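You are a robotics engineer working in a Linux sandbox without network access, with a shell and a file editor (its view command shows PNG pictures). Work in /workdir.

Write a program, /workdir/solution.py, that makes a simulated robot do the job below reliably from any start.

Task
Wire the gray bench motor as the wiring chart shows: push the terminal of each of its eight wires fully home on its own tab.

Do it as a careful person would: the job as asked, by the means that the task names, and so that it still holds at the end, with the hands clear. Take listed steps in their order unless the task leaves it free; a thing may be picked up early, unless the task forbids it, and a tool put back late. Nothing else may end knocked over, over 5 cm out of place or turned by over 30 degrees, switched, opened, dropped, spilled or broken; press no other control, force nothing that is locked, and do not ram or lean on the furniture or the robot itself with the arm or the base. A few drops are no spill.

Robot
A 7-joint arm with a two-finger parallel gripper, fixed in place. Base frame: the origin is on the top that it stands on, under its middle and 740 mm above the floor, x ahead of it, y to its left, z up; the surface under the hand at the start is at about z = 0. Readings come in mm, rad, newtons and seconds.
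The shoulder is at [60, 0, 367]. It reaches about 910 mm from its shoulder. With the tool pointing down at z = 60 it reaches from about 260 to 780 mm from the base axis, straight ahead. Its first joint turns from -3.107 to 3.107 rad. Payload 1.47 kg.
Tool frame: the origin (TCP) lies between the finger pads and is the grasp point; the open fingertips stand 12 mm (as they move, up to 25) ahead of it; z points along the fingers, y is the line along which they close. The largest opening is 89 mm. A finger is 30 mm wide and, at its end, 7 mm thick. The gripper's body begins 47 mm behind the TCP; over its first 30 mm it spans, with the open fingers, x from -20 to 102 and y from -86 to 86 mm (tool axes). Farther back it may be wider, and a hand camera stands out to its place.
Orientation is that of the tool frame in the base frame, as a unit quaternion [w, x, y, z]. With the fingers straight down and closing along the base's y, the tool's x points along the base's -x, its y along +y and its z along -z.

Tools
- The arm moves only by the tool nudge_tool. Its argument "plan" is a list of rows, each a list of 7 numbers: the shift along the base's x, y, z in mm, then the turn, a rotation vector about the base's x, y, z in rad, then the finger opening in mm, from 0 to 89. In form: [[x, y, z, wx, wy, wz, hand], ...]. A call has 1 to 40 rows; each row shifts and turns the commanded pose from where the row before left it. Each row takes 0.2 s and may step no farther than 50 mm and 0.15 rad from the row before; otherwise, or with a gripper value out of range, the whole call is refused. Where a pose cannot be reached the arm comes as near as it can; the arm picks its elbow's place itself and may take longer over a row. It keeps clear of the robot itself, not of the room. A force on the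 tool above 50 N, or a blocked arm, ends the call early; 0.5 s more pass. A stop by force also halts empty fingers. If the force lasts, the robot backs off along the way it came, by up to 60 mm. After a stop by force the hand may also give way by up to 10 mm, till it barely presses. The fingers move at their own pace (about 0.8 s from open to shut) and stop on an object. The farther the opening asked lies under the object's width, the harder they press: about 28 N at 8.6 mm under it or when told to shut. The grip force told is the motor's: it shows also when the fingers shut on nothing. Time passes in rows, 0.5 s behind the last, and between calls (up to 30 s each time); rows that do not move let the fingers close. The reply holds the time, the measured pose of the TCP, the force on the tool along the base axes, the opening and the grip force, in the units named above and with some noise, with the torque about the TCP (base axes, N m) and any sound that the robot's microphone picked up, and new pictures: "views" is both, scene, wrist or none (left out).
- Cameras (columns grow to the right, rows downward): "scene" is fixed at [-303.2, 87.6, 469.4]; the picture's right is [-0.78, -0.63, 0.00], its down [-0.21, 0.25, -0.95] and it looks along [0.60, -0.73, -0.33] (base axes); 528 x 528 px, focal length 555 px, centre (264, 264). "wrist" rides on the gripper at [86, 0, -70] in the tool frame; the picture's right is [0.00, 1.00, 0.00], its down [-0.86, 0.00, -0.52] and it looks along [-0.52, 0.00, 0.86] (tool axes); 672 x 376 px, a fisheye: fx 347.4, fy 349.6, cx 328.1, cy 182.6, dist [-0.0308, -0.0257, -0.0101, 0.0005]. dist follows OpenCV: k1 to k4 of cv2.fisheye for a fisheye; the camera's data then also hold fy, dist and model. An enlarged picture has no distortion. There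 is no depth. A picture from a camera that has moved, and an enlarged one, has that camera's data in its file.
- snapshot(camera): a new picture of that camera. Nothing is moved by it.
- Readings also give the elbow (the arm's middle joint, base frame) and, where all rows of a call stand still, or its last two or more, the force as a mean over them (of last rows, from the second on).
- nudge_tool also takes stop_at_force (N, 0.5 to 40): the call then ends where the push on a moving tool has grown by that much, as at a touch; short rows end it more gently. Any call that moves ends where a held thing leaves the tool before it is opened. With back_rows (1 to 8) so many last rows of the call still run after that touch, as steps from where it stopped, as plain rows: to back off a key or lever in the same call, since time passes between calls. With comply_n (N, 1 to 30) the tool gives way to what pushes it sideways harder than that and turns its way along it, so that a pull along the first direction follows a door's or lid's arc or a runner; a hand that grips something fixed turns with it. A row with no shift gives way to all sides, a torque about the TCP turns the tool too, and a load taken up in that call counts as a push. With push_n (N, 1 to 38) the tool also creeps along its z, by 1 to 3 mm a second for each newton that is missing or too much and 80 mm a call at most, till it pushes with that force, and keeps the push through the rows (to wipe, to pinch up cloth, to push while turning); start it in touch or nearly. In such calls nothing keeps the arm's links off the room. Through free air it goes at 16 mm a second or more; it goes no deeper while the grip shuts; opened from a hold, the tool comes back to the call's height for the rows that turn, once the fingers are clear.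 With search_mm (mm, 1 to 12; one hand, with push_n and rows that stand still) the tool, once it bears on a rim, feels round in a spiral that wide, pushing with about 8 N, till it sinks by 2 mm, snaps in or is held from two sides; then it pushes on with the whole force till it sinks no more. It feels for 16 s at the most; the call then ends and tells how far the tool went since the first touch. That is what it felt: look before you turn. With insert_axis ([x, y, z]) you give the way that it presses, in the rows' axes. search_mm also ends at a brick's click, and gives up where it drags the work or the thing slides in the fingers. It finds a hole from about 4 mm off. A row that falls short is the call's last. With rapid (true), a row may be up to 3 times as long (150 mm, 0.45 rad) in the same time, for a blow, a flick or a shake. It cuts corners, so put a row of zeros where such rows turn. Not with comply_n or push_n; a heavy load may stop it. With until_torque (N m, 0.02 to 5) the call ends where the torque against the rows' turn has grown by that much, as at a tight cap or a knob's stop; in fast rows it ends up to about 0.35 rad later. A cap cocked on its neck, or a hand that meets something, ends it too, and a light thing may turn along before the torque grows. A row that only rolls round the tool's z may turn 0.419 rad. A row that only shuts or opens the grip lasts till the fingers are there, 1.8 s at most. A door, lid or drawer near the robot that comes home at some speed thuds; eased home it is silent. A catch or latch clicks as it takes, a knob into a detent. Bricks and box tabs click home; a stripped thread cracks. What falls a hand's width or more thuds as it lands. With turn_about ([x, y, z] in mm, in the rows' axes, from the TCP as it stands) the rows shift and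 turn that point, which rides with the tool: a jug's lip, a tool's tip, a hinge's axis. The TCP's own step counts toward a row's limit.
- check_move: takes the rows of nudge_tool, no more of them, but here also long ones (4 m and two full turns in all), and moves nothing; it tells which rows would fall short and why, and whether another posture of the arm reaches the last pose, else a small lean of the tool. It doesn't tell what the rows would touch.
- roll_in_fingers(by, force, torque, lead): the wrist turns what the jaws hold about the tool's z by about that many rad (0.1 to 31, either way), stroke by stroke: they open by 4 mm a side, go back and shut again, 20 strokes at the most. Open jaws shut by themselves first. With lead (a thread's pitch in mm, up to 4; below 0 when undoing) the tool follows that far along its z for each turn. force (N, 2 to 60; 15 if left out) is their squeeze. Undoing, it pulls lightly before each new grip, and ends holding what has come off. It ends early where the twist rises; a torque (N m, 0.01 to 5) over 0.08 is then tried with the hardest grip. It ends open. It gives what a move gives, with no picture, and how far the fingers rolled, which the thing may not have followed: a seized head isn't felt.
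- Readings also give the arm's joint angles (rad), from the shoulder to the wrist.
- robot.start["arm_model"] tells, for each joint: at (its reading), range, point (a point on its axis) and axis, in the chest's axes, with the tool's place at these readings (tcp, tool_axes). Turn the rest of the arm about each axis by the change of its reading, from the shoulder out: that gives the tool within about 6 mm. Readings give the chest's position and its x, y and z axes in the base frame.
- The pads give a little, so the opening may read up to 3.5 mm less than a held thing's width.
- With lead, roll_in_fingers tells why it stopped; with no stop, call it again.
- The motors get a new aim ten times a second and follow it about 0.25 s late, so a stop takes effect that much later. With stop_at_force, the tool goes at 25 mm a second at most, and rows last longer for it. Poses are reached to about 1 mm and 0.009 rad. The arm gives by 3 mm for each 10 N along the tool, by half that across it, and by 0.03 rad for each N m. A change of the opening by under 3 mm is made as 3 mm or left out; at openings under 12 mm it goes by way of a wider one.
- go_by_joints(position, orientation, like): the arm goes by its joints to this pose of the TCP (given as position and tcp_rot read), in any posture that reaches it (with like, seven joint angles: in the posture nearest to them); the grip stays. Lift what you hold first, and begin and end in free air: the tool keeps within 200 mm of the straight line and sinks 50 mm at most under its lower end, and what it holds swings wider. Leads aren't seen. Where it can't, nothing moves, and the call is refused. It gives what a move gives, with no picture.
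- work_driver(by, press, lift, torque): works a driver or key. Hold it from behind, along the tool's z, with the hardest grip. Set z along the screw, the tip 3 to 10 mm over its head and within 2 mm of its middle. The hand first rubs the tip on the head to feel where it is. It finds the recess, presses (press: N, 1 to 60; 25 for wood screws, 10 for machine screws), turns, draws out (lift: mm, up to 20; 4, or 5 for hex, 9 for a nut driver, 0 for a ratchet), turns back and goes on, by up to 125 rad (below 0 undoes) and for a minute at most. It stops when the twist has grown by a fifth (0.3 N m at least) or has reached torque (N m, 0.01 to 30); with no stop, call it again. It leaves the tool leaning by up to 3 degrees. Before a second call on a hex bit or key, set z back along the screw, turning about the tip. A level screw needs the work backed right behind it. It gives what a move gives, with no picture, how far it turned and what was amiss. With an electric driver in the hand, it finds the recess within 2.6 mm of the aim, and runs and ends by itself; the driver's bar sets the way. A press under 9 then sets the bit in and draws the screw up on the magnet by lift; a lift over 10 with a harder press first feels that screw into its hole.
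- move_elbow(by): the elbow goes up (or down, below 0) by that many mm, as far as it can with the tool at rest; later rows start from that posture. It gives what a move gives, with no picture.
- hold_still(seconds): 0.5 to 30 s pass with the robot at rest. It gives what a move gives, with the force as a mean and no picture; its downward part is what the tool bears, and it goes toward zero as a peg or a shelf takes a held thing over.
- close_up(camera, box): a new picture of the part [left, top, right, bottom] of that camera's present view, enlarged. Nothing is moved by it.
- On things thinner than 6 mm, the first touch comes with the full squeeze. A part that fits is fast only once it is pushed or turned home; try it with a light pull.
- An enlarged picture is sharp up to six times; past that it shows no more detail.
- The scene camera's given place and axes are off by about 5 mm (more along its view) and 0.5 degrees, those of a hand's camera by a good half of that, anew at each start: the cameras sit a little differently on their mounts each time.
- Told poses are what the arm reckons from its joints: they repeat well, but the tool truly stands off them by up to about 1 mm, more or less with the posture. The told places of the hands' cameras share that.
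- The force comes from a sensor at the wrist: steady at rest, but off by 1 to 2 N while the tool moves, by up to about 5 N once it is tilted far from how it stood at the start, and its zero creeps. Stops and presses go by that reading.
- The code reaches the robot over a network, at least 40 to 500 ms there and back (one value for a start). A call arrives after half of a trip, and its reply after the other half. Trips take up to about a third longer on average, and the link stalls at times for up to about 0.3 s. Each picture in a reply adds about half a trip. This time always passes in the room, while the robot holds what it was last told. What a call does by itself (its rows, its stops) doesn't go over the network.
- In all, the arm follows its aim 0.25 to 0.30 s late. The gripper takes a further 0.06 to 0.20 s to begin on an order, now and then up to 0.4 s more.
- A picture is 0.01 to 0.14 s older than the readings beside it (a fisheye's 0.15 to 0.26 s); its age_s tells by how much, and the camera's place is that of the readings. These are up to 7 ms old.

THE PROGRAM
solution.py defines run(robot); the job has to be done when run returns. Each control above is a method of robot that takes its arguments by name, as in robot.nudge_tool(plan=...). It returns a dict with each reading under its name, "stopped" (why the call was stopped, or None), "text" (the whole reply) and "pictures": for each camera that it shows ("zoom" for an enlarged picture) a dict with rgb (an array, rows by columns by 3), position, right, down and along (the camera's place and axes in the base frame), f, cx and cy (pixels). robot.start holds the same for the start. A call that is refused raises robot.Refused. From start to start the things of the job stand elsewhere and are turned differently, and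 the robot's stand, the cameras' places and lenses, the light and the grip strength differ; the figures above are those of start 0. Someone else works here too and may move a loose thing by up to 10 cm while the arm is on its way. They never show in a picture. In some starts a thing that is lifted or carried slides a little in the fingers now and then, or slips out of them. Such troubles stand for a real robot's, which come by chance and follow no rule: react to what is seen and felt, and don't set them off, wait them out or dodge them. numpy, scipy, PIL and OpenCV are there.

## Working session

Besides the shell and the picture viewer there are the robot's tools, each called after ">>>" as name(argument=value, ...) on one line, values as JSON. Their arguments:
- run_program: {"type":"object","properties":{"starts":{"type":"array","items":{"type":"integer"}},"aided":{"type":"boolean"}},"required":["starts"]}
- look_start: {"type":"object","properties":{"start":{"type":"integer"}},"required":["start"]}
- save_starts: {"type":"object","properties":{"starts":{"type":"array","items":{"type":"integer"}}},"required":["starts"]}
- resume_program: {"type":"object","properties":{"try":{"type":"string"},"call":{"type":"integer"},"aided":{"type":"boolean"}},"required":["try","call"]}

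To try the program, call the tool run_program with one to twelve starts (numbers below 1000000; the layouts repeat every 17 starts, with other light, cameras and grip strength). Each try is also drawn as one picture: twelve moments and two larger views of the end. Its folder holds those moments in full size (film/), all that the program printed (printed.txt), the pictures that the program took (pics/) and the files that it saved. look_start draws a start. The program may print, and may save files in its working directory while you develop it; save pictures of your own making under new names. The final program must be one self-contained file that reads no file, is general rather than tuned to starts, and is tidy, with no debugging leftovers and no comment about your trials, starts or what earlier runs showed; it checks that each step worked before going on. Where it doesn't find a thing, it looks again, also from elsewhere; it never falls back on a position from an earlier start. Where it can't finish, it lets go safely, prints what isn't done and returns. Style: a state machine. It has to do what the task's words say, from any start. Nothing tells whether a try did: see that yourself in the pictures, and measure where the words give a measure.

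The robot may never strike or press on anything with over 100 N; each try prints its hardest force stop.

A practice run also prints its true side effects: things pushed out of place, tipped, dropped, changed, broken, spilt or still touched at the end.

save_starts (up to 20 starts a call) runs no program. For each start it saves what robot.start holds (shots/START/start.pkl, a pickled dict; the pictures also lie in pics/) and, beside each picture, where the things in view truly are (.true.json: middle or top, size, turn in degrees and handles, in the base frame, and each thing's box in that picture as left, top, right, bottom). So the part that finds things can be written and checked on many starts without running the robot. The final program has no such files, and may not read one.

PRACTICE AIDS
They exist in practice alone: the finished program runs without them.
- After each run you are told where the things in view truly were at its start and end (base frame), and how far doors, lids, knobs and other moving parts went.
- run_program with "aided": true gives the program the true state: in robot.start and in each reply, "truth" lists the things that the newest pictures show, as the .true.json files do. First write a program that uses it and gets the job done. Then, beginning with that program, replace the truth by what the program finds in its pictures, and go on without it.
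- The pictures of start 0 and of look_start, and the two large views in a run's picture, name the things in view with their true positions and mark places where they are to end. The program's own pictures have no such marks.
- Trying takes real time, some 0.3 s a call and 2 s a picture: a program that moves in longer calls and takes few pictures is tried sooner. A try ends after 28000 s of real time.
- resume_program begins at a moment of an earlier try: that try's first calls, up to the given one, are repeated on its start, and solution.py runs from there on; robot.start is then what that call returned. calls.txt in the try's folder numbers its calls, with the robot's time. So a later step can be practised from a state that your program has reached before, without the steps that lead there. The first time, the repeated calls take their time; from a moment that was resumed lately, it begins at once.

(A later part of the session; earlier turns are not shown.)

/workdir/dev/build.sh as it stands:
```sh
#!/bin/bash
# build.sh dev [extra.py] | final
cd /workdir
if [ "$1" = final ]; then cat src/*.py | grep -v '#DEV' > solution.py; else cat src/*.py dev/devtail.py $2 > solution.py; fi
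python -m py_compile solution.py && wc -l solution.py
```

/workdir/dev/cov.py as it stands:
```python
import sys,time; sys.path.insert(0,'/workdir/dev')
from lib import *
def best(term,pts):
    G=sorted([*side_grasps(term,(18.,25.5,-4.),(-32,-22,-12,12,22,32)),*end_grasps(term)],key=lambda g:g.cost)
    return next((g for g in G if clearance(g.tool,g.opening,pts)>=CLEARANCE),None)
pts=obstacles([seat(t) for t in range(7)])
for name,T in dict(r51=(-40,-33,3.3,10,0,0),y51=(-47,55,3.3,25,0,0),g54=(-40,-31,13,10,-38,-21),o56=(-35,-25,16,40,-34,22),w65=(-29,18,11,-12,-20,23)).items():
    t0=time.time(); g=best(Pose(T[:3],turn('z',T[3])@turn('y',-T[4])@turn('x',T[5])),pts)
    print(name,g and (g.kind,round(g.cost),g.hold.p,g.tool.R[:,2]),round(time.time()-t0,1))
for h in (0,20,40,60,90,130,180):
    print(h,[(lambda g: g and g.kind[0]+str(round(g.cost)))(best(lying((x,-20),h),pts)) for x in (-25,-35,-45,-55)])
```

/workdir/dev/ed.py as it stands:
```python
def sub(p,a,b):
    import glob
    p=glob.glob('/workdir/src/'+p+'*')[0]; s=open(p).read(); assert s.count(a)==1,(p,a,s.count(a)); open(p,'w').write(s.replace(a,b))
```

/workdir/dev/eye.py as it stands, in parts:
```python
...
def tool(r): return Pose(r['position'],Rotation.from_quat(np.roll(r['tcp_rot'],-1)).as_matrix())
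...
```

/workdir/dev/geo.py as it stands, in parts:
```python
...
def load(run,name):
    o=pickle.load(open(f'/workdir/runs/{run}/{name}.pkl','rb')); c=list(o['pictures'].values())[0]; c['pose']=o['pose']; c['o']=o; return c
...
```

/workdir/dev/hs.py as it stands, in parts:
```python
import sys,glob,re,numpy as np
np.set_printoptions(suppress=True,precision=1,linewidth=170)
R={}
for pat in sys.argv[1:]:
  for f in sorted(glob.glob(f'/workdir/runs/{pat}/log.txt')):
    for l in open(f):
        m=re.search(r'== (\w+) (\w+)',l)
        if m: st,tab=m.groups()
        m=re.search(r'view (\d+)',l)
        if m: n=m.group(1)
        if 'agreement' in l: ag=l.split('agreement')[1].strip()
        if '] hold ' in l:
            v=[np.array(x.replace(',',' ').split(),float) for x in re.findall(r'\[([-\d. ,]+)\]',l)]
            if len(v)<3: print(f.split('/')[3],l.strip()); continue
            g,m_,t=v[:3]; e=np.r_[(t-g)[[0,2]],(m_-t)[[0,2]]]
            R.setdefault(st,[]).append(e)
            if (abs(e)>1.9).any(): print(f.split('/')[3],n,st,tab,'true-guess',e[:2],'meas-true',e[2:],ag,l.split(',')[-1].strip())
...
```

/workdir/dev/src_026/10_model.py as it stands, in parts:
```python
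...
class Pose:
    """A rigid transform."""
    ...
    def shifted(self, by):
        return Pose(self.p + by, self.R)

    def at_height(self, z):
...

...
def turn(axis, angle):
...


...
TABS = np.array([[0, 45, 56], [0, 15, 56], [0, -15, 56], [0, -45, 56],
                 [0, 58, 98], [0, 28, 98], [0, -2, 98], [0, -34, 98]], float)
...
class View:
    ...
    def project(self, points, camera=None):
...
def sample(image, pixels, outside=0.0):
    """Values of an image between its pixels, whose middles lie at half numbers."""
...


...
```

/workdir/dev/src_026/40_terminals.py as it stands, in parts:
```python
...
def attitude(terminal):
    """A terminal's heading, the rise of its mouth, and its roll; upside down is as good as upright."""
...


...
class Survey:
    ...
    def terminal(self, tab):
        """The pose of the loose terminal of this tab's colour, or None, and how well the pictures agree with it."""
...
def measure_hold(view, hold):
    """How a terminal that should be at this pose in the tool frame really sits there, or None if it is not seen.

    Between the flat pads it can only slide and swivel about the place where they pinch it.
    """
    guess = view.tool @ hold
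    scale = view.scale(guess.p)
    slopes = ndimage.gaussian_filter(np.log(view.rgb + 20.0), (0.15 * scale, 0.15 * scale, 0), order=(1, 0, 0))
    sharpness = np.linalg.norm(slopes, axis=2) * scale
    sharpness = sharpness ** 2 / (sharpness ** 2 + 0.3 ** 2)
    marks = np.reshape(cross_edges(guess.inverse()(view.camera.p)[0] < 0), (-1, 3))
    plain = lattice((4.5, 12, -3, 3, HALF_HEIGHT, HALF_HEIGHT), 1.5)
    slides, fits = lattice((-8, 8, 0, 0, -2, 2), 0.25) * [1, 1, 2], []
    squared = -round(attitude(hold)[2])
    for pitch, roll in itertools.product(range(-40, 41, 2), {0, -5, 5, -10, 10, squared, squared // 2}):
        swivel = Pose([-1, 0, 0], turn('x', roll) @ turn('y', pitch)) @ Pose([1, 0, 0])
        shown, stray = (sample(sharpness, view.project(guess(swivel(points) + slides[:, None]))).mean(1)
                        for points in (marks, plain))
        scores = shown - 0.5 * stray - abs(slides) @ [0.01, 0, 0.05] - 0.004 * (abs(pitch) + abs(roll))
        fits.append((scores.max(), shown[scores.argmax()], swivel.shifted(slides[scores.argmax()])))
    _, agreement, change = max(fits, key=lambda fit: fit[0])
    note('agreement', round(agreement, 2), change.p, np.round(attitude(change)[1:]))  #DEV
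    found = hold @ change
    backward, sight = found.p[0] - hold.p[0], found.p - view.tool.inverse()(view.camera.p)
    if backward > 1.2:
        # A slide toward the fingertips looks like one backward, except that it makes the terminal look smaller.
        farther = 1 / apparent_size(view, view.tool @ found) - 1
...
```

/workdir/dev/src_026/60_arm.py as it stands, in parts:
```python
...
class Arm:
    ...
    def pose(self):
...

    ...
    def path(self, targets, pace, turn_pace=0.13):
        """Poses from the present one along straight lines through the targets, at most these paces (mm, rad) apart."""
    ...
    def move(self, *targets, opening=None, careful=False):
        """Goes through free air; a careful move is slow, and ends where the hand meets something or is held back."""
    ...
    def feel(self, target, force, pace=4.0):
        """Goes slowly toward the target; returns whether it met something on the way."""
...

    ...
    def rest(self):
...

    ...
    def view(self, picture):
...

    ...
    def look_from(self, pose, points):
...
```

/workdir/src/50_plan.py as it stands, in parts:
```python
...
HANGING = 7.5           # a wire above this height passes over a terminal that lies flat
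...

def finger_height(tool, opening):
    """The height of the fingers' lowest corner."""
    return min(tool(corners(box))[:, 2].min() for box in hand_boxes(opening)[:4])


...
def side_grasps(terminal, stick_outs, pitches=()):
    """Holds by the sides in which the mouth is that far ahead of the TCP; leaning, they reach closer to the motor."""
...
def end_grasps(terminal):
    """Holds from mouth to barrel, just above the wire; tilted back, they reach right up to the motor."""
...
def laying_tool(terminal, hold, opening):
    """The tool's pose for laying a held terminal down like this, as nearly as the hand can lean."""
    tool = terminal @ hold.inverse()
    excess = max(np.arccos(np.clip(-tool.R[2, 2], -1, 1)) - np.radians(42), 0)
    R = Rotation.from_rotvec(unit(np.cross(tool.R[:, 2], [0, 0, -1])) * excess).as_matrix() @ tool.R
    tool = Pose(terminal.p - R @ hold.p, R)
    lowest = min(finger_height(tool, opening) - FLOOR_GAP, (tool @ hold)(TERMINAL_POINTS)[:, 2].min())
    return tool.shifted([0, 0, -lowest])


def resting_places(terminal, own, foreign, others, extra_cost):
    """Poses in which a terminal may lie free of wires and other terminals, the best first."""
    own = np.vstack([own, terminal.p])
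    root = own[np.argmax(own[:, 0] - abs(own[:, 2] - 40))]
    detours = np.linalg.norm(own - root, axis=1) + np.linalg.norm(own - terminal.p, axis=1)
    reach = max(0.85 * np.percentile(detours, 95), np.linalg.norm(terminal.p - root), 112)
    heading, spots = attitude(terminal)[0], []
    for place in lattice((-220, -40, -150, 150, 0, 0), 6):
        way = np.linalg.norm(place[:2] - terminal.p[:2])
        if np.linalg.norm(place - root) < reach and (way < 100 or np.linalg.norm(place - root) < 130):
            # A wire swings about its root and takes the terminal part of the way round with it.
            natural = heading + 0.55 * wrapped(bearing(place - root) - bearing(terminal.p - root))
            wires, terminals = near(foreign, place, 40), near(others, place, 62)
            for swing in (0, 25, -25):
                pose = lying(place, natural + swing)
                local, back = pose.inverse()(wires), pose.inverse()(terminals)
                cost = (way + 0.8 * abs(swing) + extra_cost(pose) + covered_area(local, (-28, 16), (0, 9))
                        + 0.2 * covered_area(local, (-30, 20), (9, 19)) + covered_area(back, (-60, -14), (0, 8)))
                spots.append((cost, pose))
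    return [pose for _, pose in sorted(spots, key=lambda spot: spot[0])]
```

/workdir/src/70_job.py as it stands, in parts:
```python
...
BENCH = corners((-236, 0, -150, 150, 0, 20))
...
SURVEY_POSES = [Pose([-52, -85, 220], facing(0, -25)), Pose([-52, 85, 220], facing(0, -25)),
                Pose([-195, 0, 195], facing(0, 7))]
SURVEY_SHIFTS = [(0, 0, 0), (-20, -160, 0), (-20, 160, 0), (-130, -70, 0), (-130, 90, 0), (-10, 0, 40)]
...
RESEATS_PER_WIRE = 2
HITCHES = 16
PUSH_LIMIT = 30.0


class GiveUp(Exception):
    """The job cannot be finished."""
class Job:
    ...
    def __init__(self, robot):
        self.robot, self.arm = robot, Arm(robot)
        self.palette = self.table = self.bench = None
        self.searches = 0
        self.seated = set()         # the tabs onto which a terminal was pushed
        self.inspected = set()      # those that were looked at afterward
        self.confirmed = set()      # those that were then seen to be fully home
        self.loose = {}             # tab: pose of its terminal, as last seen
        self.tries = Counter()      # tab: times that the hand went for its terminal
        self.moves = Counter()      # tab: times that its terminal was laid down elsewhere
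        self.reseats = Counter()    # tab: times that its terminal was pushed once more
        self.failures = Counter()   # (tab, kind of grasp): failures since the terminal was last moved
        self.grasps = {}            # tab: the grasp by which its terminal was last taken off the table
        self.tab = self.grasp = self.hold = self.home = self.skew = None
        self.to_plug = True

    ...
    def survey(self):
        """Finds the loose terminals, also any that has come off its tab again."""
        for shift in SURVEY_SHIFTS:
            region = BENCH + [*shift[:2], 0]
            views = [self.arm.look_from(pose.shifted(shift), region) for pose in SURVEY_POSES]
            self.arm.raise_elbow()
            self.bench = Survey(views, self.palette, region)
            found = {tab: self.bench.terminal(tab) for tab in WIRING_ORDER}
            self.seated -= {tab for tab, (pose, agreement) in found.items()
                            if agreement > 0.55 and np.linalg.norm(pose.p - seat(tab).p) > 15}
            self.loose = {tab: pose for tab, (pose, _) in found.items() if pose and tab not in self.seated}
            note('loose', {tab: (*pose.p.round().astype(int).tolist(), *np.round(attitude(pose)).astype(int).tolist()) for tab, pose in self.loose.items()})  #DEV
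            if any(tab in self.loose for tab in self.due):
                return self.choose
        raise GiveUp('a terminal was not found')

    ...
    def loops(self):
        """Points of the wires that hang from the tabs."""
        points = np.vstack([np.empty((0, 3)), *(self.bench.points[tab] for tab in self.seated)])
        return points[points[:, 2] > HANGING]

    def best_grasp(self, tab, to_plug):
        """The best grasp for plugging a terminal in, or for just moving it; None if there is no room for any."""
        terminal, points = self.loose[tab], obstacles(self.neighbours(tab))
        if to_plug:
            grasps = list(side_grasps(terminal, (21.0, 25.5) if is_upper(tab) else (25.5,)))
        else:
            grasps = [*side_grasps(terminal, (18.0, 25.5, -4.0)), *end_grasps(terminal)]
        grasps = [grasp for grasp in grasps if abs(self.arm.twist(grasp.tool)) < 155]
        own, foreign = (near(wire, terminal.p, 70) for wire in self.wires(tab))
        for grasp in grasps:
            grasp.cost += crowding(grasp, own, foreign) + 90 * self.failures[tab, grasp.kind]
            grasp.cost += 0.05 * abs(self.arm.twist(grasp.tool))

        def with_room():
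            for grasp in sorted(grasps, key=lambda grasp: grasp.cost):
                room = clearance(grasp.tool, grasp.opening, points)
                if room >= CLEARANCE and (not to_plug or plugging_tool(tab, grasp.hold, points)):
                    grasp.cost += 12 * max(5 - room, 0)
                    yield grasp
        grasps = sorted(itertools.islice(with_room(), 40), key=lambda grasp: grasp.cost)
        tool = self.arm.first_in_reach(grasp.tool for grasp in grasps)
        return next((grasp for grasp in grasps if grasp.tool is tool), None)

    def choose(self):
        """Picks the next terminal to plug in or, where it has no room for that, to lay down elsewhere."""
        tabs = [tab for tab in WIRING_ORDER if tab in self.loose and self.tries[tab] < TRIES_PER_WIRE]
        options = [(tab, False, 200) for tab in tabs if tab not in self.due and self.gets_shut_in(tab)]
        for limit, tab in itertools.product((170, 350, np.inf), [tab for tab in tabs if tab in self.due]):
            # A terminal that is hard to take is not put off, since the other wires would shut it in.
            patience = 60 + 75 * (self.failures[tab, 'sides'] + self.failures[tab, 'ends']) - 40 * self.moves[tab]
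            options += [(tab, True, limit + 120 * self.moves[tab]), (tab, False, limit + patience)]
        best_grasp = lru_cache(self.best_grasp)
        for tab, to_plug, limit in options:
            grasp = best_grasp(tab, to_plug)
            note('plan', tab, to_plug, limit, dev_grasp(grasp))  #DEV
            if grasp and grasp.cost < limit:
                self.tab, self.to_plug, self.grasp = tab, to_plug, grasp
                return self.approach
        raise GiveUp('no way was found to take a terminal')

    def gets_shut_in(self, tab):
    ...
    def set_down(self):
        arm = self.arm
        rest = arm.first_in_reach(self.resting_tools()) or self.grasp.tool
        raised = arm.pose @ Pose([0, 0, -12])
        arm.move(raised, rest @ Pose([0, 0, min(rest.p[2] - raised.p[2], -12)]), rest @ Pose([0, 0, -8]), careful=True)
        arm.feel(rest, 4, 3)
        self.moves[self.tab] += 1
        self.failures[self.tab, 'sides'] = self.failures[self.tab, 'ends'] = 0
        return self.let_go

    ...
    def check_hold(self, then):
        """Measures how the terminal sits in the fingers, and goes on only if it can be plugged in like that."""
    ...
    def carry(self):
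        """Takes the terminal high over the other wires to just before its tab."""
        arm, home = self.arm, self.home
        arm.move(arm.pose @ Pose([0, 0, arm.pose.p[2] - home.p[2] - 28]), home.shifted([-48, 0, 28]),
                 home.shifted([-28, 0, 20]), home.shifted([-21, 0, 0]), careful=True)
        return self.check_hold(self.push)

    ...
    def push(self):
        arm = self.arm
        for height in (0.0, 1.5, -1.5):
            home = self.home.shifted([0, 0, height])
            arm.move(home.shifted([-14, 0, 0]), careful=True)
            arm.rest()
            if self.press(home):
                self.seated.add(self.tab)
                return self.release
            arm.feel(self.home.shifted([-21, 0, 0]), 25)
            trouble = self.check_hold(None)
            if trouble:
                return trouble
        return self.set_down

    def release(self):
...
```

```bash
cd /workdir; cat > /tmp/e1.py <<'EOF'
import sys; sys.path.insert(0,'/workdir/dev')
from ed import sub
# 1
sub('70',"grasps = [*side_grasps(terminal, (18.0, 25.5, -4.0)), *end_grasps(terminal)]",
 "grasps = [*side_grasps(terminal, (18.0, 25.5, -4.0), (-32, -22, -12, 12, 22, 32)), *end_grasps(terminal)]")
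# 2
sub('70',"""        self.loose = {}             # tab: pose of its terminal, as last seen
""","""        self.carried = set()        # the tabs whose wire was taken over the others and not laid back
        self.loose = {}             # tab: pose of its terminal, as last seen
""")
sub('70','''        """Points of the wires that hang from the tabs."""
        points = np.vstack([np.empty((0, 3)), *(self.bench.points[tab] for tab in self.seated)])
''','''        """Points of the wires that hang from the tabs, unless the chosen wire runs over them."""
        on_top = self.tab in self.carried or self.loose[self.tab].p[2] > HANGING + 2
        points = np.vstack([np.empty((0, 3)), *(self.bench.points[tab] for tab in self.seated if not on_top)])
''')
sub('70',"""        raised = arm.pose @ Pose([0, 0, -12])
        arm.move(raised, rest @ Pose([0, 0, min(rest.p[2] - raised.p[2], -12)]), rest @ Pose([0, 0, -8]), careful=True)
        arm.feel(rest, 4, 3)
""","""        height = max(arm.pose.p[2] + 12, (TABS[self.tab, 2] + 50) * (self.tab in self.carried))
        arm.move(raised_to(arm.pose, height), raised_to(rest, height), rest @ Pose([0, 0, -8]), careful=True)
        arm.feel(rest, 4, 3)
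        self.carried.discard(self.tab)
""")
sub('50','''def finger_height(tool, opening):''','''def raised_to(tool, height):
    """The pose after backing off along the fingers, and then going straight up to at least this height."""
    clear = tool @ Pose([0, 0, -np.clip(height - tool.p[2], 12, 40)])
    return clear.at_height(max(height, clear.p[2]))


def finger_height(tool, opening):''')
# 4
sub('70',"""        arm.move(arm.pose @ Pose([0, 0, arm.pose.p[2] - home.p[2] - 28]), home.shifted([-48, 0, 28]),
                 home.shifted([-28, 0, 20]), home.shifted([-21, 0, 0]), careful=True)
""","""        self.carried.add(self.tab)
        over = home.shifted([-48, 0, 28])
        if arm.pose.p[0] < -90:
            # Far from the motor the wire has no slack for going straight up.
            raised = arm.pose.shifted((over.p - arm.pose.p) * [0.25, 0.25, 1])
        else:
            raised = arm.pose @ Pose([0, 0, arm.pose.p[2] - over.p[2]])
        arm.move(raised, over, home.shifted([-28, 0, 20]), home.shifted([-21, 0, 0]), careful=True)
""")
# 3
sub('40',"""    squared = -round(attitude(hold)[2])
    for pitch, roll in itertools.product(range(-40, 41, 2), {0, -5, 5, -10, 10, squared, squared // 2}):
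        swivel = Pose([-1, 0, 0], turn('x', roll) @ turn('y', pitch)) @ Pose([1, 0, 0])
        shown, stray = (sample(sharpness, view.project(guess(swivel(points) + slides[:, None]))).mean(1)
                        for points in (marks, plain))
""","""    for pitch, roll in itertools.product(range(-40, 41, 2), (0, -5, 5, -10, 10, -20, 20)):
        swivel = Pose([-1, 0, 0], turn('y', pitch)) @ Pose([1, 0, 0])
        rolled = swivel @ Pose(R=turn('x', roll))
        shown, stray = (sample(sharpness, view.project(guess(rolled(points) + slides[:, None]))).mean(1)
                        for points in (marks, plain))
""")
sub('40',"""    Between the flat pads it can only slide and swivel about the place where they pinch it.
""","""    Between the flat pads it slides, and swivels about the place where they pinch it. A roll is left out of the
    result, since the terminal rights itself when it is pushed.
""")
# 5
sub('50',"""    reach = max(0.85 * np.percentile(detours, 95), np.linalg.norm(terminal.p - root), 112)
""","""    span = np.linalg.norm(terminal.p - root)
    reach = max(np.clip(0.85 * np.percentile(detours, 95), span, span + 25), 112)
""")
sub('50',"np.radians(42)","np.radians(32)")
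EOF
python /tmp/e1.py; grep -n "pushed" runs/027_start55/log.txt | head -30; grep -h "pushed False" runs/02[46]*/log.txt runs/027*/log.txt | cut -c1-120
```

```text
150:[209s c151] pushed False [ 2.83 -1.42 -0.08] pull 3.2 1.0 [-0.2  1.   3. ]
169:[236s c169] pushed False [ 8.16 -1.32 -2.43] pull 3.2 0.7 [-0.1 -2.   0.6]
257:[368s c247] pushed True [-0.18  0.07  0.81] pull 4.0 0.2 [ 4.4  -1.59 -4.3 ]
316:[453s c298] pushed True [ 0.15 -0.3   0.45] pull 5.5 0.2 [ 3.2  -0.99 -1.4 ]
370:[535s c345] pushed True [ 0.73 -0.    0.1 ] pull 4.3 0.2 [ 3.3  -0.99 -1.3 ]
423:[617s c391] pushed True [-0.08 -0.31 -0.07] pull 5.6 0.2 [ 4.81 -2.79 -2.6 ]
457:[662s c423] pushed False [ 0.07 -0.2  -1.14] pull 5.9 0.2 [ 2.6  -0.89 -6.8 ]
501:[722s c461] pushed True [ 3.74 -0.11 -1.21] pull 5.1 0.2 [2.1 1.9 1.6]
570:[829s c524] pushed False [ 5.55 -0.2   0.57] pull 6.1 0.2 [ 4.01 -2.29 -4.  ]
915:[1434s c819] pushed False [ 5.48 -0.36 -0.78] pull 5.8 0.2 [ 3.4  -2.19 -2.8 ]
928:[1451s c831] pushed False [ 3.23  1.16 -1.06] pull 2.0 2.8 [ 0.2 -0.9 -0.3]
990:[1557s c884] pushed True [-1.27 -0.02 -0.18] pull 7.1 0.3 [ 4.8  -0.39 -1.8 ]
1042:[1642s c928] pushed True [-0.83 -0.01 -0.97] pull 6.4 0.3 [ 4.3  -0.49 -2.  ]
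1095:[1727s c973] pushed True [ 0.89  0.08 -0.27] pull 3.8 0.2 [ 2.21 -2.89 -2.7 ]
1149:[1814s c1019] pushed True [-0.65  0.09 -0.71] pull 4.2 0.2 [ 3.1  -2.09 -2.3 ]
1186:[1859s c1049] pushed False [-0.02 -0.22 -0.02] pull 5.9 0.2 [ 2.9  -0.89 -0.7 ]
1223:[1900s c1079] pushed False [ 0.14 -0.12 -1.04] pull 5.3 0.2 [ 2.9  -0.39 -0.7 ]
1270:[1955s c1115] pushed True [ 1.76 -0.12 -1.15] pull 6.4 0.2 [ 4.1  -0.99 -1.8 ]
[543s c331] pushed False [ 4.95 -0.67 -3.03] pull 2.6 2.9 [ 0.1 -0.7  0.1]
[394s c255] pushed False [3.46 0.24 0.73] pull 4.8 0.0 [2.6 0.8 0. ]
[212s c148] pushed False [-4.05  0.37 -0.22] pull 5.3 0.2 [ 3.4 -2.2  0.6]
[469s c300] pushed False [-4.23  0.5  -1.47] pull 4.5 0.2 [ 2.7 -1.4 -0.6]
[243s c173] pushed False [-2.79 -0.02  0.84] pull 3.3 0.2 [ 6.31 -1.38 -3.7 ]
[209s c151] pushed False [ 2.83 -1.42 -0.08] pull 3.2 1.0 [-0.2  1.   3. ]
[236s c169] pushed False [ 8.16 -1.32 -2.43] pull 3.2 0.7 [-0.1 -2.   0.6]
[662s c423] pushed False [ 0.07 -0.2  -1.14] pull 5.9 0.2 [ 2.6  -0.89 -6.8 ]
[829s c524] pushed False [ 5.55 -0.2   0.57] pull 6.1 0.2 [ 4.01 -2.29 -4.  ]
[1434s c819] pushed False [ 5.48 -0.36 -0.78] pull 5.8 0.2 [ 3.4  -2.19 -2.8 ]
[1451s c831] pushed False [ 3.23  1.16 -1.06] pull 2.0 2.8 [ 0.2 -0.9 -0.3]
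[1859s c1049] pushed False [-0.02 -0.22 -0.02] pull 5.9 0.2 [ 2.9  -0.89 -0.7 ]
[1900s c1079] pushed False [ 0.14 -0.12 -1.04] pull 5.3 0.2 [ 2.9  -0.39 -0.7 ]
[440s c275] pushed False [-0.03 -0.09 -0.86] pull 5.3 0.2 [ 1.9 -1.3  0.2]
[914s c538] pushed False [-0.01  0.11 -0.86] pull 5.0 0.2 [ 2.3 -1.8  0.1]
[1017s c606] pushed False [-0.27  0.31 -0.57] pull 4.6 0.2 [ 2.3 -1.7  0.2]
[539s c304] pushed False [ 0.11 -0.51 -1.24] pull 4.6 0.2 [ 3.39 -4.31 -0.2 ]
[1040s c565] pushed False [ 0.33 -0.32 -0.54] pull 3.9 0.2 [ 3.08 -6.81 -0.3 ]
[1153s c633] pushed False [ 0.34 -0.42 -0.84] pull 4.0 0.1 [ 2.49 -4.51 -0.7 ]
```

```bash
cd /workdir; cat > /tmp/e2.py <<'EOF'
import sys; sys.path.insert(0,'/workdir/dev')
from ed import sub
sub('70',"""            arm.feel(self.home.shifted([-21, 0, 0]), 25)
            trouble = self.check_hold(None)
            if trouble:
                return trouble
        return self.set_down
""","""            slid = arm.pose.p[0] > home.p[0] + 2.5
            arm.feel(self.home.shifted([-21, 0, 0]), 25)
            trouble = self.check_hold(self.set_down if slid else None)
            if trouble:
                return trouble
        return self.set_down
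""")
sub('70',"""        raise GiveUp('no way was found to take a terminal')
""","""        self.dead_ends += 1
        if self.dead_ends > DEAD_ENDS:
            raise GiveUp('no way was found to take a terminal')
        return self.survey
""")
sub('70',"HITCHES = 16\n","HITCHES = 16\nDEAD_ENDS = 3\n")
sub('70',"        self.searches = 0\n","        self.searches = self.dead_ends = 0\n")
sub('70',"""        for shift in SURVEY_SHIFTS:
            region = BENCH + [*shift[:2], 0]
            views = [self.arm.look_from(pose.shifted(shift), region) for pose in SURVEY_POSES]
""","""        aside = np.array([-6, 10 * (-1) ** self.dead_ends, 0]) * self.dead_ends
        for shift in SURVEY_SHIFTS:
            region = BENCH + [*shift[:2], 0]
            views = [self.arm.look_from(pose.shifted(shift + aside), region) for pose in SURVEY_POSES]
""")
EOF
python /tmp/e2.py; cat dev/tr.py; cat > /tmp/mv.py <<'EOF'
import glob,pickle,numpy as np,collections
for d in sorted(glob.glob('/workdir/runs/02[467]_start*')):
    P=collections.defaultdict(list)
    fs=sorted(glob.glob(d+'/v*.pkl'))
    for f in fs[:14]+fs[14::4]:
        for t in pickle.load(open(f,'rb'))['truth'] or []:
            if 'terminal' not in t['name'] and 'wire' not in t['name']: P[t['name']].append(t.get('centre') or t.get('top'))
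    print(d[-12:],{k[:22]:round(float(np.ptp(v,axis=0).max())) for k,v in P.items()})
EOF
python /tmp/mv.py | cut -c1-260
```

```text
import sys; sys.path.insert(0,'/workdir/dev')
from lib import *
# print changes of the true terminal poses view by view
import os
for run in sys.argv[1:]:
    last={}; n=1; F=None
    while os.path.exists(f'{rundir(run)}/v{n:03d}.pkl'):
        v=lv(run,n); n+=1
        if not v.truth or abs(v.frame.p).sum()==0: continue
        F=F or true_frame(things(int(run.split('start')[1])))
        o=[]
        for t in v.truth:
            if 'spade' in t['name']:
                k=t['name'].split()[0]; s=np.r_[F.inverse()(t['centre']),wrapped(t['yaw']+90-bearing(F.R[:,0])),t['tilt']]
                if k in last and (abs(s-last[k])>[1.5,1.5,1.5,3.5,3.5] if s[2]<40 else abs(s-last[k])>[.5,.5,.5,1.5,1.5]).any(): o.append(f"{k}({','.join('%g'%round(x,1) for x in s)})"); last[k]=s
                last.setdefault(k,s)
        if o: print(n-1,*o)
/024_start18 {}
/024_start19 {}
/024_start20 {}
/024_start21 {}
/024_start22 {}
/024_start24 {}
/024_start25 {}
/024_start28 {}
/024_start29 {}
/024_start30 {}
/024_start31 {}
/024_start33 {}
/026_start25 {}
/026_start28 {}
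/026_start33 {}
/026_start34 {}
/026_start35 {}
/026_start36 {}
/026_start40 {}
/026_start43 {}
/026_start44 {}
/026_start45 {}
/026_start49 {}
/026_start50 {}
/027_start51 {}
/027_start54 {}
/027_start55 {}
/027_start56 {}
/027_start58 {}
/027_start63 {}
/027_start64 {}
/027_start65 {}
```

```bash
cd /workdir; python - <<'EOF'
import pickle,json,glob
for n in (1,3,10,14):
    t=pickle.load(open(f'runs/026_start25/v{n:03d}.pkl','rb'))['truth']; print(n,[x['name'] for x in t or []])
f=sorted(glob.glob('shots/0/pics/*.true.json')); print(f); 
for x in f:
    d=json.load(open(x)); print([ (t['name']) for t in (d if isinstance(d,list) else d.get('things',d))])
EOF
ls runs/026_start25 | grep -v pkl; ls shots
```

```text
1 ['white motor wire', 'white spade terminal', 'black motor wire', 'black spade terminal', 'green motor wire', 'green spade terminal', 'red motor wire', 'red spade terminal', 'orange motor wire', 'orange spade terminal', 'brown motor wire', 'brown spade terminal', 'blue motor wire', 'blue spade terminal', 'yellow motor wire', 'yellow spade terminal']
3 ['white motor wire', 'white spade terminal', 'black motor wire', 'black spade terminal', 'green motor wire', 'green spade terminal', 'red motor wire', 'red spade terminal', 'orange motor wire', 'orange spade terminal', 'brown motor wire', 'brown spade terminal', 'blue motor wire', 'blue spade terminal', 'yellow motor wire', 'yellow spade terminal']
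10 ['white motor wire', 'white spade terminal', 'black motor wire', 'black spade terminal', 'green motor wire', 'green spade terminal', 'red motor wire', 'red spade terminal', 'orange motor wire', 'orange spade terminal', 'brown motor wire', 'brown spade terminal', 'blue motor wire', 'blue spade terminal', 'yellow motor wire', 'yellow spade terminal']
14 ['white motor wire', 'white spade terminal', 'black motor wire', 'black spade terminal', 'green motor wire', 'green spade terminal', 'red motor wire', 'red spade terminal', 'orange motor wire', 'orange spade terminal', 'brown motor wire', 'brown spade terminal', 'blue motor wire', 'blue spade terminal', 'yellow motor wire', 'yellow spade terminal']
['shots/0/pics/000_scene.true.json', 'shots/0/pics/000_wrist.true.json']
['white motor wire', 'white spade terminal', 'black motor wire', 'black spade terminal', 'green motor wire', 'green spade terminal', 'red motor wire', 'red spade terminal', 'orange motor wire', 'orange spade terminal', 'brown motor wire', 'brown spade terminal', 'blue motor wire', 'blue spade terminal', 'yellow motor wire', 'yellow spade terminal']
['white motor wire', 'white spade terminal', 'black motor wire', 'black spade terminal', 'green motor wire', 'green spade terminal', 'red motor wire', 'red spade terminal', 'orange motor wire', 'orange spade terminal', 'brown motor wire', 'brown spade terminal', 'blue motor wire', 'blue spade terminal', 'yellow motor wire', 'yellow spade terminal']
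calls.txt
film
film.png
log.txt
pics
printed.txt
solution.py
0
1
10
11
12
13
14
15
16
18
19
2
25
28
3
33
4
5
6
7
8
9
```

```bash
cd /workdir; cat > /tmp/e3.py <<'EOF'
import sys; sys.path.insert(0,'/workdir/dev')
from ed import sub
sub('70',"""        self.confirmed = {tab for tab, pose in found.items()
                          if pose and pose.p[0] > depth - 0.7 and np.hypot(*attitude(pose)[:2]) < 4.5}
""","""        self.confirmed = {tab for tab, pose in found.items() if pose and np.hypot(*attitude(pose)[:2]) < 4.5
                          and depth - pose.p[0] < (1.0 if self.reseats[tab] else 0.7)}
""")
EOF
python /tmp/e3.py; (echo "MODE=1"; cat dev/inject.py) > /tmp/inj.py; dev/build.sh dev /tmp/inj.py; python dev/hs.py '026_start2*' | tail -15; python dev/cov.py
```

```text
1680 solution.py
lift 16 [0.82, -0.27, -0.86, 0.45] [0.57, 0.7, 0.4, 0.59]
carry 16 [0.51, -0.36, -0.53, 0.36] [0.56, 0.62, 0.55, 0.54]
r51 ('sides', 60, array([13.22,  0.  , 22.89]), array([ 0.52,  0.09, -0.85])) 0.9
y51 ('sides', 60, array([13.22,  0.  , 22.89]), array([ 0.48,  0.22, -0.85])) 0.7
g54 ('sides', 50, array([-3.48,  0.  , 19.78]), array([ 0.27, -0.19, -0.94])) 0.9
o56 ('sides', 78, array([-9.19,  0.  , 21.91]), array([ 0.17,  0.42, -0.89])) 1.5
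w65 ('sides', 83, array([-8.9 ,  0.  , 21.08]), array([ 0.23,  0.06, -0.97])) 2.0
0 [None, 's60', 's23', 's15']
20 [None, 's85', 's23', 's8']
40 [None, None, 's85', 's8']
60 [None, None, None, 'e61']
90 [None, 'e64', 'e57', 'e52']
130 [None, None, None, 's51']
180 [None, 's50', 's25', 's16']
```

>>> run_program(starts=[51,54,55,56,58,63,64,65], aided=true)

```text
start 51: the program ran to its end; ended at 1110 s after 646 calls; force stops 0; side effects: none; picture: runs/028_start51/film.png
truly, at the start (base frame, mm): white motor wire middle [225.0, -399.0, 12.0]; white spade terminal middle [210.0, -454.0, 3.0], turned 175.0 degrees; black motor wire middle [197.0, -386.0, 9.0]; black spade terminal middle [158.0, -459.0, 3.0], turned -179.0 degrees; green motor wire middle [160.0, -368.0, 8.0]; green spade terminal middle [69.0, -444.0, 3.0], turned 180.0 degrees; red motor wire middle [234.0, -612.0, 17.0]; red spade terminal middle [210.0, -590.0, 3.0], turned 0.0 degrees; orange motor wire middle [209.0, -605.0, 10.0]; orange spade terminal middle [176.0, -545.0, 3.0], turned -1.0 degrees; brown motor wire middle [191.0, -615.0, 8.0]; brown spade terminal middle [145.0, -538.0, 3.0], turned 6.0 degrees; blue motor wire middle [184.0, -657.0, 7.0]; blue spade terminal middle [123.0, -597.0, 3.0], turned 8.0 degrees; yellow motor wire middle [161.0, -667.0, 6.0]; yellow spade terminal middle [71.0, -587.0, 3.0], turned 7.0 degrees
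truly, at the end (base frame, mm): white motor wire middle [211.0, -449.0, 58.0]; white spade terminal middle [246.0, -478.0, 98.0], turned -90.0 degrees; black motor wire middle [203.0, -425.0, 42.0]; black spade terminal middle [246.0, -448.0, 98.0], turned -90.0 degrees; green motor wire middle [195.0, -462.0, 38.0]; green spade terminal middle [246.0, -540.0, 98.0], turned -90.0 degrees; red motor wire middle [215.0, -552.0, 43.0]; red spade terminal middle [246.0, -521.0, 56.0], turned -90.0 degrees; orange motor wire middle [208.0, -577.0, 29.0]; orange spade terminal middle [246.0, -551.0, 56.0], turned -90.0 degrees; brown motor wire middle [197.0, -545.0, 22.0]; brown spade terminal middle [246.0, -491.0, 56.0], turned -90.0 degrees; blue motor wire middle [193.0, -564.0, 35.0]; blue spade terminal middle [246.0, -508.0, 98.0], turned -90.0 degrees; yellow motor wire middle [177.0, -542.0, 16.0]; yellow spade terminal middle [246.0, -461.0, 56.0], turned -90.0 degrees
All eight terminals are home.

start 54: the program ran to its end; ended at 1182 s after 704 calls; force stops 0; side effects: wm wire orange is still touched; picture: runs/028_start54/film.png
truly, at the start (base frame, mm): white motor wire middle [322.0, -443.0, 12.0]; white spade terminal middle [299.0, -493.0, 3.0], turned 179.0 degrees; black motor wire middle [298.0, -415.0, 9.0]; black spade terminal middle [243.0, -461.0, 3.0], turned -173.0 degrees; green motor wire middle [272.0, -396.0, 8.0]; green spade terminal middle [189.0, -453.0, 3.0], turned -173.0 degrees; red motor wire middle [329.0, -663.0, 16.0]; red spade terminal middle [302.0, -644.0, 3.0], turned 4.0 degrees; orange motor wire middle [312.0, -655.0, 10.0]; orange spade terminal middle [288.0, -595.0, 3.0], turned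 -8.0 degrees; brown motor wire middle [300.0, -694.0, 8.0]; brown spade terminal middle [247.0, -652.0, 3.0], turned 5.0 degrees; blue motor wire middle [279.0, -681.0, 8.0]; blue spade terminal middle [229.0, -589.0, 3.0], turned -3.0 degrees; yellow motor wire middle [255.0, -709.0, 6.0]; yellow spade terminal middle [152.0, -624.0, 3.0], turned 3.0 degrees
truly, at the end (base frame, mm): white motor wire middle [310.0, -497.0, 60.0]; white spade terminal middle [346.0, -528.0, 98.0], turned -90.0 degrees; black motor wire middle [302.0, -465.0, 50.0]; black spade terminal middle [346.0, -498.0, 98.0], turned -90.0 degrees; green motor wire middle [268.0, -491.0, 9.0]; green spade terminal middle [296.0, -573.0, 6.0], turned -93.0 degrees; red motor wire middle [327.0, -597.0, 34.0]; red spade terminal middle [346.0, -571.0, 56.0], turned -90.0 degrees; orange motor wire middle [316.0, -591.0, 77.0]; orange spade terminal middle [344.0, -598.0, 59.0], turned -105.0 degrees; brown motor wire middle [299.0, -590.0, 22.0]; brown spade terminal middle [346.0, -541.0, 56.0], turned -90.0 degrees; blue motor wire middle [305.0, -606.0, 27.0]; blue spade terminal middle [346.0, -558.0, 98.0], turned -90.0 degrees; yellow motor wire middle [278.0, -598.0, 17.0]; yellow spade terminal middle [346.0, -511.0, 56.0], turned -90.0 degrees
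Stopping: stopped in row 3: the force on the tool changed by as much as was asked; the commanded pose now lies on the row's line, as far along as the tool got
Not sure: the terminal on the LINE tab was not seen to be fully home.
Not sure: the terminal on the NEUT tab was not seen to be fully home.
Not sure: the terminal on the LINK tab was not seen to be fully home.
Not done: the GND tab has no wire.

start 55: the program ran to its end; ended at 1094 s after 667 calls; force stops 0; side effects: none; picture: runs/028_start55/film.png
truly, at the start (base frame, mm): white motor wire middle [258.0, -361.0, 12.0]; white spade terminal middle [231.0, -422.0, 3.0], turned 178.0 degrees; black motor wire middle [252.0, -317.0, 9.0]; black spade terminal middle [208.0, -370.0, 3.0], turned -173.0 degrees; green motor wire middle [226.0, -306.0, 8.0]; green spade terminal middle [159.0, -380.0, 3.0], turned 179.0 degrees; red motor wire middle [293.0, -564.0, 22.0]; red spade terminal middle [284.0, -538.0, 3.0], turned 4.0 degrees; orange motor wire middle [260.0, -549.0, 10.0]; orange spade terminal middle [227.0, -483.0, 3.0], turned -6.0 degrees; brown motor wire middle [250.0, -587.0, 8.0]; brown spade terminal middle [208.0, -535.0, 3.0], turned 2.0 degrees; blue motor wire middle [230.0, -589.0, 7.0]; blue spade terminal middle [166.0, -504.0, 3.0], turned 4.0 degrees; yellow motor wire middle [203.0, -600.0, 6.0]; yellow spade terminal middle [104.0, -506.0, 3.0], turned -2.0 degrees
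truly, at the end (base frame, mm): white motor wire middle [261.0, -400.0, 57.0]; white spade terminal middle [296.0, -428.0, 98.0], turned -90.0 degrees; black motor wire middle [251.0, -368.0, 49.0]; black spade terminal middle [296.0, -398.0, 98.0], turned -90.0 degrees; green motor wire middle [244.0, -424.0, 35.0]; green spade terminal middle [296.0, -490.0, 98.0], turned -90.0 degrees; red motor wire middle [270.0, -495.0, 36.0]; red spade terminal middle [296.0, -471.0, 56.0], turned -90.0 degrees; orange motor wire middle [265.0, -531.0, 24.0]; orange spade terminal middle [296.0, -501.0, 56.0], turned -90.0 degrees; brown motor wire middle [246.0, -496.0, 29.0]; brown spade terminal middle [296.0, -441.0, 56.0], turned -90.0 degrees; blue motor wire middle [249.0, -525.0, 35.0]; blue spade terminal middle [296.0, -458.0, 98.0], turned -90.0 degrees; yellow motor wire middle [234.0, -502.0, 13.0]; yellow spade terminal middle [296.0, -411.0, 56.0], turned -90.0 degrees
All eight terminals are home.

start 56: the program ran to its end; ended at 1715 s after 875 calls; force stops 0; side effects: none; picture: runs/028_start56/film.png
truly, at the start (base frame, mm): white motor wire middle [320.0, -346.0, 12.0]; white spade terminal middle [302.0, -396.0, 3.0], turned -174.0 degrees; black motor wire middle [296.0, -340.0, 9.0]; black spade terminal middle [258.0, -416.0, 3.0], turned -178.0 degrees; green motor wire middle [276.0, -297.0, 8.0]; green spade terminal middle [196.0, -358.0, 3.0], turned 173.0 degrees; red motor wire middle [324.0, -561.0, 16.0]; red spade terminal middle [300.0, -552.0, 3.0], turned -6.0 degrees; orange motor wire middle [318.0, -559.0, 10.0]; orange spade terminal middle [279.0, -502.0, 3.0], turned 5.0 degrees; brown motor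 wire middle [298.0, -587.0, 9.0]; brown spade terminal middle [246.0, -533.0, 3.0], turned -2.0 degrees; blue motor wire middle [279.0, -596.0, 7.0]; blue spade terminal middle [217.0, -522.0, 3.0], turned 2.0 degrees; yellow motor wire middle [260.0, -597.0, 6.0]; yellow spade terminal middle [180.0, -495.0, 3.0], turned -7.0 degrees
truly, at the end (base frame, mm): white motor wire middle [321.0, -405.0, 42.0]; white spade terminal middle [345.0, -428.0, 97.0], turned -90.0 degrees; black motor wire middle [304.0, -357.0, 11.0]; black spade terminal middle [336.0, -410.0, 7.0], turned -118.0 degrees; green motor wire middle [294.0, -417.0, 38.0]; green spade terminal middle [346.0, -490.0, 98.0], turned -90.0 degrees; red motor wire middle [326.0, -484.0, 26.0]; red spade terminal middle [346.0, -471.0, 56.0], turned -91.0 degrees; orange motor wire middle [312.0, -519.0, 22.0]; orange spade terminal middle [346.0, -501.0, 56.0], turned -90.0 degrees; brown motor wire middle [299.0, -466.0, 32.0]; brown spade terminal middle [345.0, -440.0, 56.0], turned -97.0 degrees; blue motor wire middle [298.0, -487.0, 31.0]; blue spade terminal middle [345.0, -457.0, 97.0], turned -96.0 degrees; yellow motor wire middle [281.0, -476.0, 12.0]; yellow spade terminal middle [346.0, -410.0, 56.0], turned -92.0 degrees
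Stopping: a terminal was not found
Not done: the LINE tab has no wire.
Not sure: the terminal on the NEUT tab was not seen to be fully home.
Not sure: the terminal on the LINK tab was not seen to be fully home.
Not sure: the terminal on the GND tab was not seen to be fully home.

start 58: the program ran to its end; ended at 1189 s after 681 calls; force stops 0; side effects: none; picture: runs/028_start58/film.png
truly, at the start (base frame, mm): white motor wire middle [321.0, -382.0, 13.0]; white spade terminal middle [286.0, -415.0, 3.0], turned -177.0 degrees; black motor wire middle [302.0, -360.0, 9.0]; black spade terminal middle [249.0, -403.0, 3.0], turned 180.0 degrees; green motor wire middle [257.0, -383.0, 9.0]; green spade terminal middle [173.0, -475.0, 3.0], turned -179.0 degrees; red motor wire middle [328.0, -606.0, 15.0]; red spade terminal middle [306.0, -574.0, 3.0], turned -1.0 degrees; orange motor wire middle [309.0, -607.0, 10.0]; orange spade terminal middle [276.0, -550.0, 3.0], turned -4.0 degrees; brown motor wire middle [295.0, -626.0, 8.0]; brown spade terminal middle [246.0, -560.0, 3.0], turned 1.0 degrees; blue motor wire middle [279.0, -644.0, 7.0]; blue spade terminal middle [216.0, -567.0, 3.0], turned 3.0 degrees; yellow motor wire middle [257.0, -654.0, 6.0]; yellow spade terminal middle [168.0, -563.0, 3.0], turned -7.0 degrees
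truly, at the end (base frame, mm): white motor wire middle [310.0, -442.0, 66.0]; white spade terminal middle [346.0, -478.0, 98.0], turned -90.0 degrees; black motor wire middle [301.0, -419.0, 50.0]; black spade terminal middle [346.0, -448.0, 98.0], turned -90.0 degrees; green motor wire middle [294.0, -467.0, 37.0]; green spade terminal middle [346.0, -540.0, 98.0], turned -90.0 degrees; red motor wire middle [315.0, -551.0, 43.0]; red spade terminal middle [346.0, -521.0, 56.0], turned -90.0 degrees; orange motor wire middle [308.0, -577.0, 29.0]; orange spade terminal middle [346.0, -551.0, 56.0], turned -90.0 degrees; brown motor wire middle [303.0, -534.0, 24.0]; brown spade terminal middle [346.0, -491.0, 56.0], turned -90.0 degrees; blue motor wire middle [300.0, -577.0, 36.0]; blue spade terminal middle [346.0, -508.0, 98.0], turned -90.0 degrees; yellow motor wire middle [286.0, -554.0, 15.0]; yellow spade terminal middle [346.0, -461.0, 56.0], turned -90.0 degrees
All eight terminals are home.

start 63: the program ran to its end; ended at 1256 s after 742 calls; force stops 0; side effects: none; picture: runs/028_start63/film.png
truly, at the start (base frame, mm): white motor wire middle [274.0, -391.0, 12.0]; white spade terminal middle [255.0, -438.0, 3.0], turned -175.0 degrees; black motor wire middle [255.0, -386.0, 9.0]; black spade terminal middle [225.0, -459.0, 3.0], turned 175.0 degrees; green motor wire middle [223.0, -361.0, 8.0]; green spade terminal middle [139.0, -438.0, 3.0], turned 173.0 degrees; red motor wire middle [274.0, -590.0, 13.0]; red spade terminal middle [272.0, -547.0, 3.0], turned -3.0 degrees; orange motor wire middle [256.0, -596.0, 10.0]; orange spade terminal middle [236.0, -530.0, 3.0], turned -1.0 degrees; brown motor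 wire middle [249.0, -635.0, 8.0]; brown spade terminal middle [207.0, -580.0, 3.0], turned -8.0 degrees; blue motor wire middle [229.0, -638.0, 7.0]; blue spade terminal middle [171.0, -553.0, 3.0], turned -6.0 degrees; yellow motor wire middle [213.0, -650.0, 6.0]; yellow spade terminal middle [137.0, -549.0, 3.0], turned 0.0 degrees
truly, at the end (base frame, mm): white motor wire middle [266.0, -451.0, 52.0]; white spade terminal middle [296.0, -478.0, 98.0], turned -90.0 degrees; black motor wire middle [254.0, -426.0, 41.0]; black spade terminal middle [296.0, -448.0, 98.0], turned -90.0 degrees; green motor wire middle [245.0, -462.0, 37.0]; green spade terminal middle [296.0, -540.0, 98.0], turned -90.0 degrees; red motor wire middle [271.0, -556.0, 36.0]; red spade terminal middle [296.0, -521.0, 56.0], turned -90.0 degrees; orange motor wire middle [258.0, -570.0, 26.0]; orange spade terminal middle [296.0, -551.0, 56.0], turned -90.0 degrees; brown motor wire middle [247.0, -547.0, 25.0]; brown spade terminal middle [296.0, -491.0, 56.0], turned -90.0 degrees; blue motor wire middle [244.0, -571.0, 35.0]; blue spade terminal middle [296.0, -508.0, 98.0], turned -90.0 degrees; yellow motor wire middle [228.0, -547.0, 16.0]; yellow spade terminal middle [296.0, -461.0, 56.0], turned -90.0 degrees
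All eight terminals are home.

start 64: the program ran to its end; ended at 1462 s after 793 calls; force stops 0; side effects: none; picture: runs/028_start64/film.png
truly, at the start (base frame, mm): white motor wire middle [275.0, -340.0, 12.0]; white spade terminal middle [255.0, -385.0, 3.0], turned -180.0 degrees; black motor wire middle [246.0, -323.0, 9.0]; black spade terminal middle [186.0, -380.0, 3.0], turned 175.0 degrees; green motor wire middle [213.0, -314.0, 8.0]; green spade terminal middle [120.0, -386.0, 3.0], turned -172.0 degrees; red motor wire middle [278.0, -553.0, 14.0]; red spade terminal middle [257.0, -519.0, 3.0], turned 4.0 degrees; orange motor wire middle [265.0, -574.0, 10.0]; orange spade terminal middle [226.0, -538.0, 3.0], turned -3.0 degrees; brown motor wire middle [248.0, -588.0, 8.0]; brown spade terminal middle [194.0, -537.0, 3.0], turned 1.0 degrees; blue motor wire middle [232.0, -584.0, 7.0]; blue spade terminal middle [174.0, -494.0, 3.0], turned -1.0 degrees; yellow motor wire middle [208.0, -607.0, 6.0]; yellow spade terminal middle [115.0, -517.0, 3.0], turned -1.0 degrees
truly, at the end (base frame, mm): white motor wire middle [271.0, -405.0, 45.0]; white spade terminal middle [296.0, -428.0, 98.0], turned -90.0 degrees; black motor wire middle [254.0, -360.0, 13.0]; black spade terminal middle [290.0, -406.0, 8.0], turned -98.0 degrees; green motor wire middle [247.0, -405.0, 39.0]; green spade terminal middle [296.0, -490.0, 98.0], turned -90.0 degrees; red motor wire middle [265.0, -500.0, 42.0]; red spade terminal middle [296.0, -471.0, 56.0], turned -90.0 degrees; orange motor wire middle [256.0, -527.0, 34.0]; orange spade terminal middle [296.0, -501.0, 56.0], turned -90.0 degrees; brown motor wire middle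 [247.0, -492.0, 24.0]; brown spade terminal middle [296.0, -441.0, 56.0], turned -90.0 degrees; blue motor wire middle [244.0, -522.0, 35.0]; blue spade terminal middle [296.0, -458.0, 98.0], turned -90.0 degrees; yellow motor wire middle [228.0, -497.0, 16.0]; yellow spade terminal middle [296.0, -411.0, 56.0], turned -90.0 degrees
Stopping: a terminal was not found
Not done: the LINE tab has no wire.
Not sure: the terminal on the NEUT tab was not seen to be fully home.
Not sure: the terminal on the LINK tab was not seen to be fully home.
Not sure: the terminal on the GND tab was not seen to be fully home.

start 65: the program ran to its end; ended at 1092 s after 652 calls; force stops 0; side effects: none; picture: runs/028_start65/film.png
truly, at the start (base frame, mm): white motor wire middle [331.0, -341.0, 12.0]; white spade terminal middle [325.0, -389.0, 3.0], turned -180.0 degrees; black motor wire middle [298.0, -331.0, 9.0]; black spade terminal middle [253.0, -400.0, 3.0], turned -175.0 degrees; green motor wire middle [277.0, -312.0, 8.0]; green spade terminal middle [212.0, -393.0, 3.0], turned -179.0 degrees; red motor wire middle [318.0, -538.0, 13.0]; red spade terminal middle [311.0, -493.0, 3.0], turned -8.0 degrees; orange motor wire middle [312.0, -564.0, 10.0]; orange spade terminal middle [281.0, -514.0, 3.0], turned -3.0 degrees; brown motor wire middle [295.0, -571.0, 8.0]; brown spade terminal middle [248.0, -499.0, 3.0], turned 5.0 degrees; blue motor wire middle [278.0, -598.0, 7.0]; blue spade terminal middle [217.0, -527.0, 3.0], turned -2.0 degrees; yellow motor wire middle [263.0, -622.0, 6.0]; yellow spade terminal middle [184.0, -547.0, 3.0], turned -5.0 degrees
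truly, at the end (base frame, mm): white motor wire middle [311.0, -398.0, 60.0]; white spade terminal middle [346.0, -428.0, 98.0], turned -90.0 degrees; black motor wire middle [303.0, -369.0, 45.0]; black spade terminal middle [346.0, -398.0, 98.0], turned -90.0 degrees; green motor wire middle [294.0, -420.0, 36.0]; green spade terminal middle [346.0, -490.0, 98.0], turned -90.0 degrees; red motor wire middle [316.0, -499.0, 38.0]; red spade terminal middle [346.0, -471.0, 56.0], turned -90.0 degrees; orange motor wire middle [306.0, -526.0, 32.0]; orange spade terminal middle [346.0, -501.0, 56.0], turned -90.0 degrees; brown motor wire middle [298.0, -494.0, 22.0]; brown spade terminal middle [346.0, -441.0, 56.0], turned -90.0 degrees; blue motor wire middle [285.0, -533.0, 9.0]; blue spade terminal middle [328.0, -455.0, 6.0], turned -73.0 degrees; yellow motor wire middle [283.0, -503.0, 16.0]; yellow spade terminal middle [346.0, -411.0, 56.0], turned -90.0 degrees
Stopping: no way was found to take a terminal
Not sure: the terminal on the LINE tab was not seen to be fully home.
Not sure: the terminal on the NEUT tab was not seen to be fully home.
Not done: the LINK tab has no wire.
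Not sure: the terminal on the GND tab was not seen to be fully home.
```

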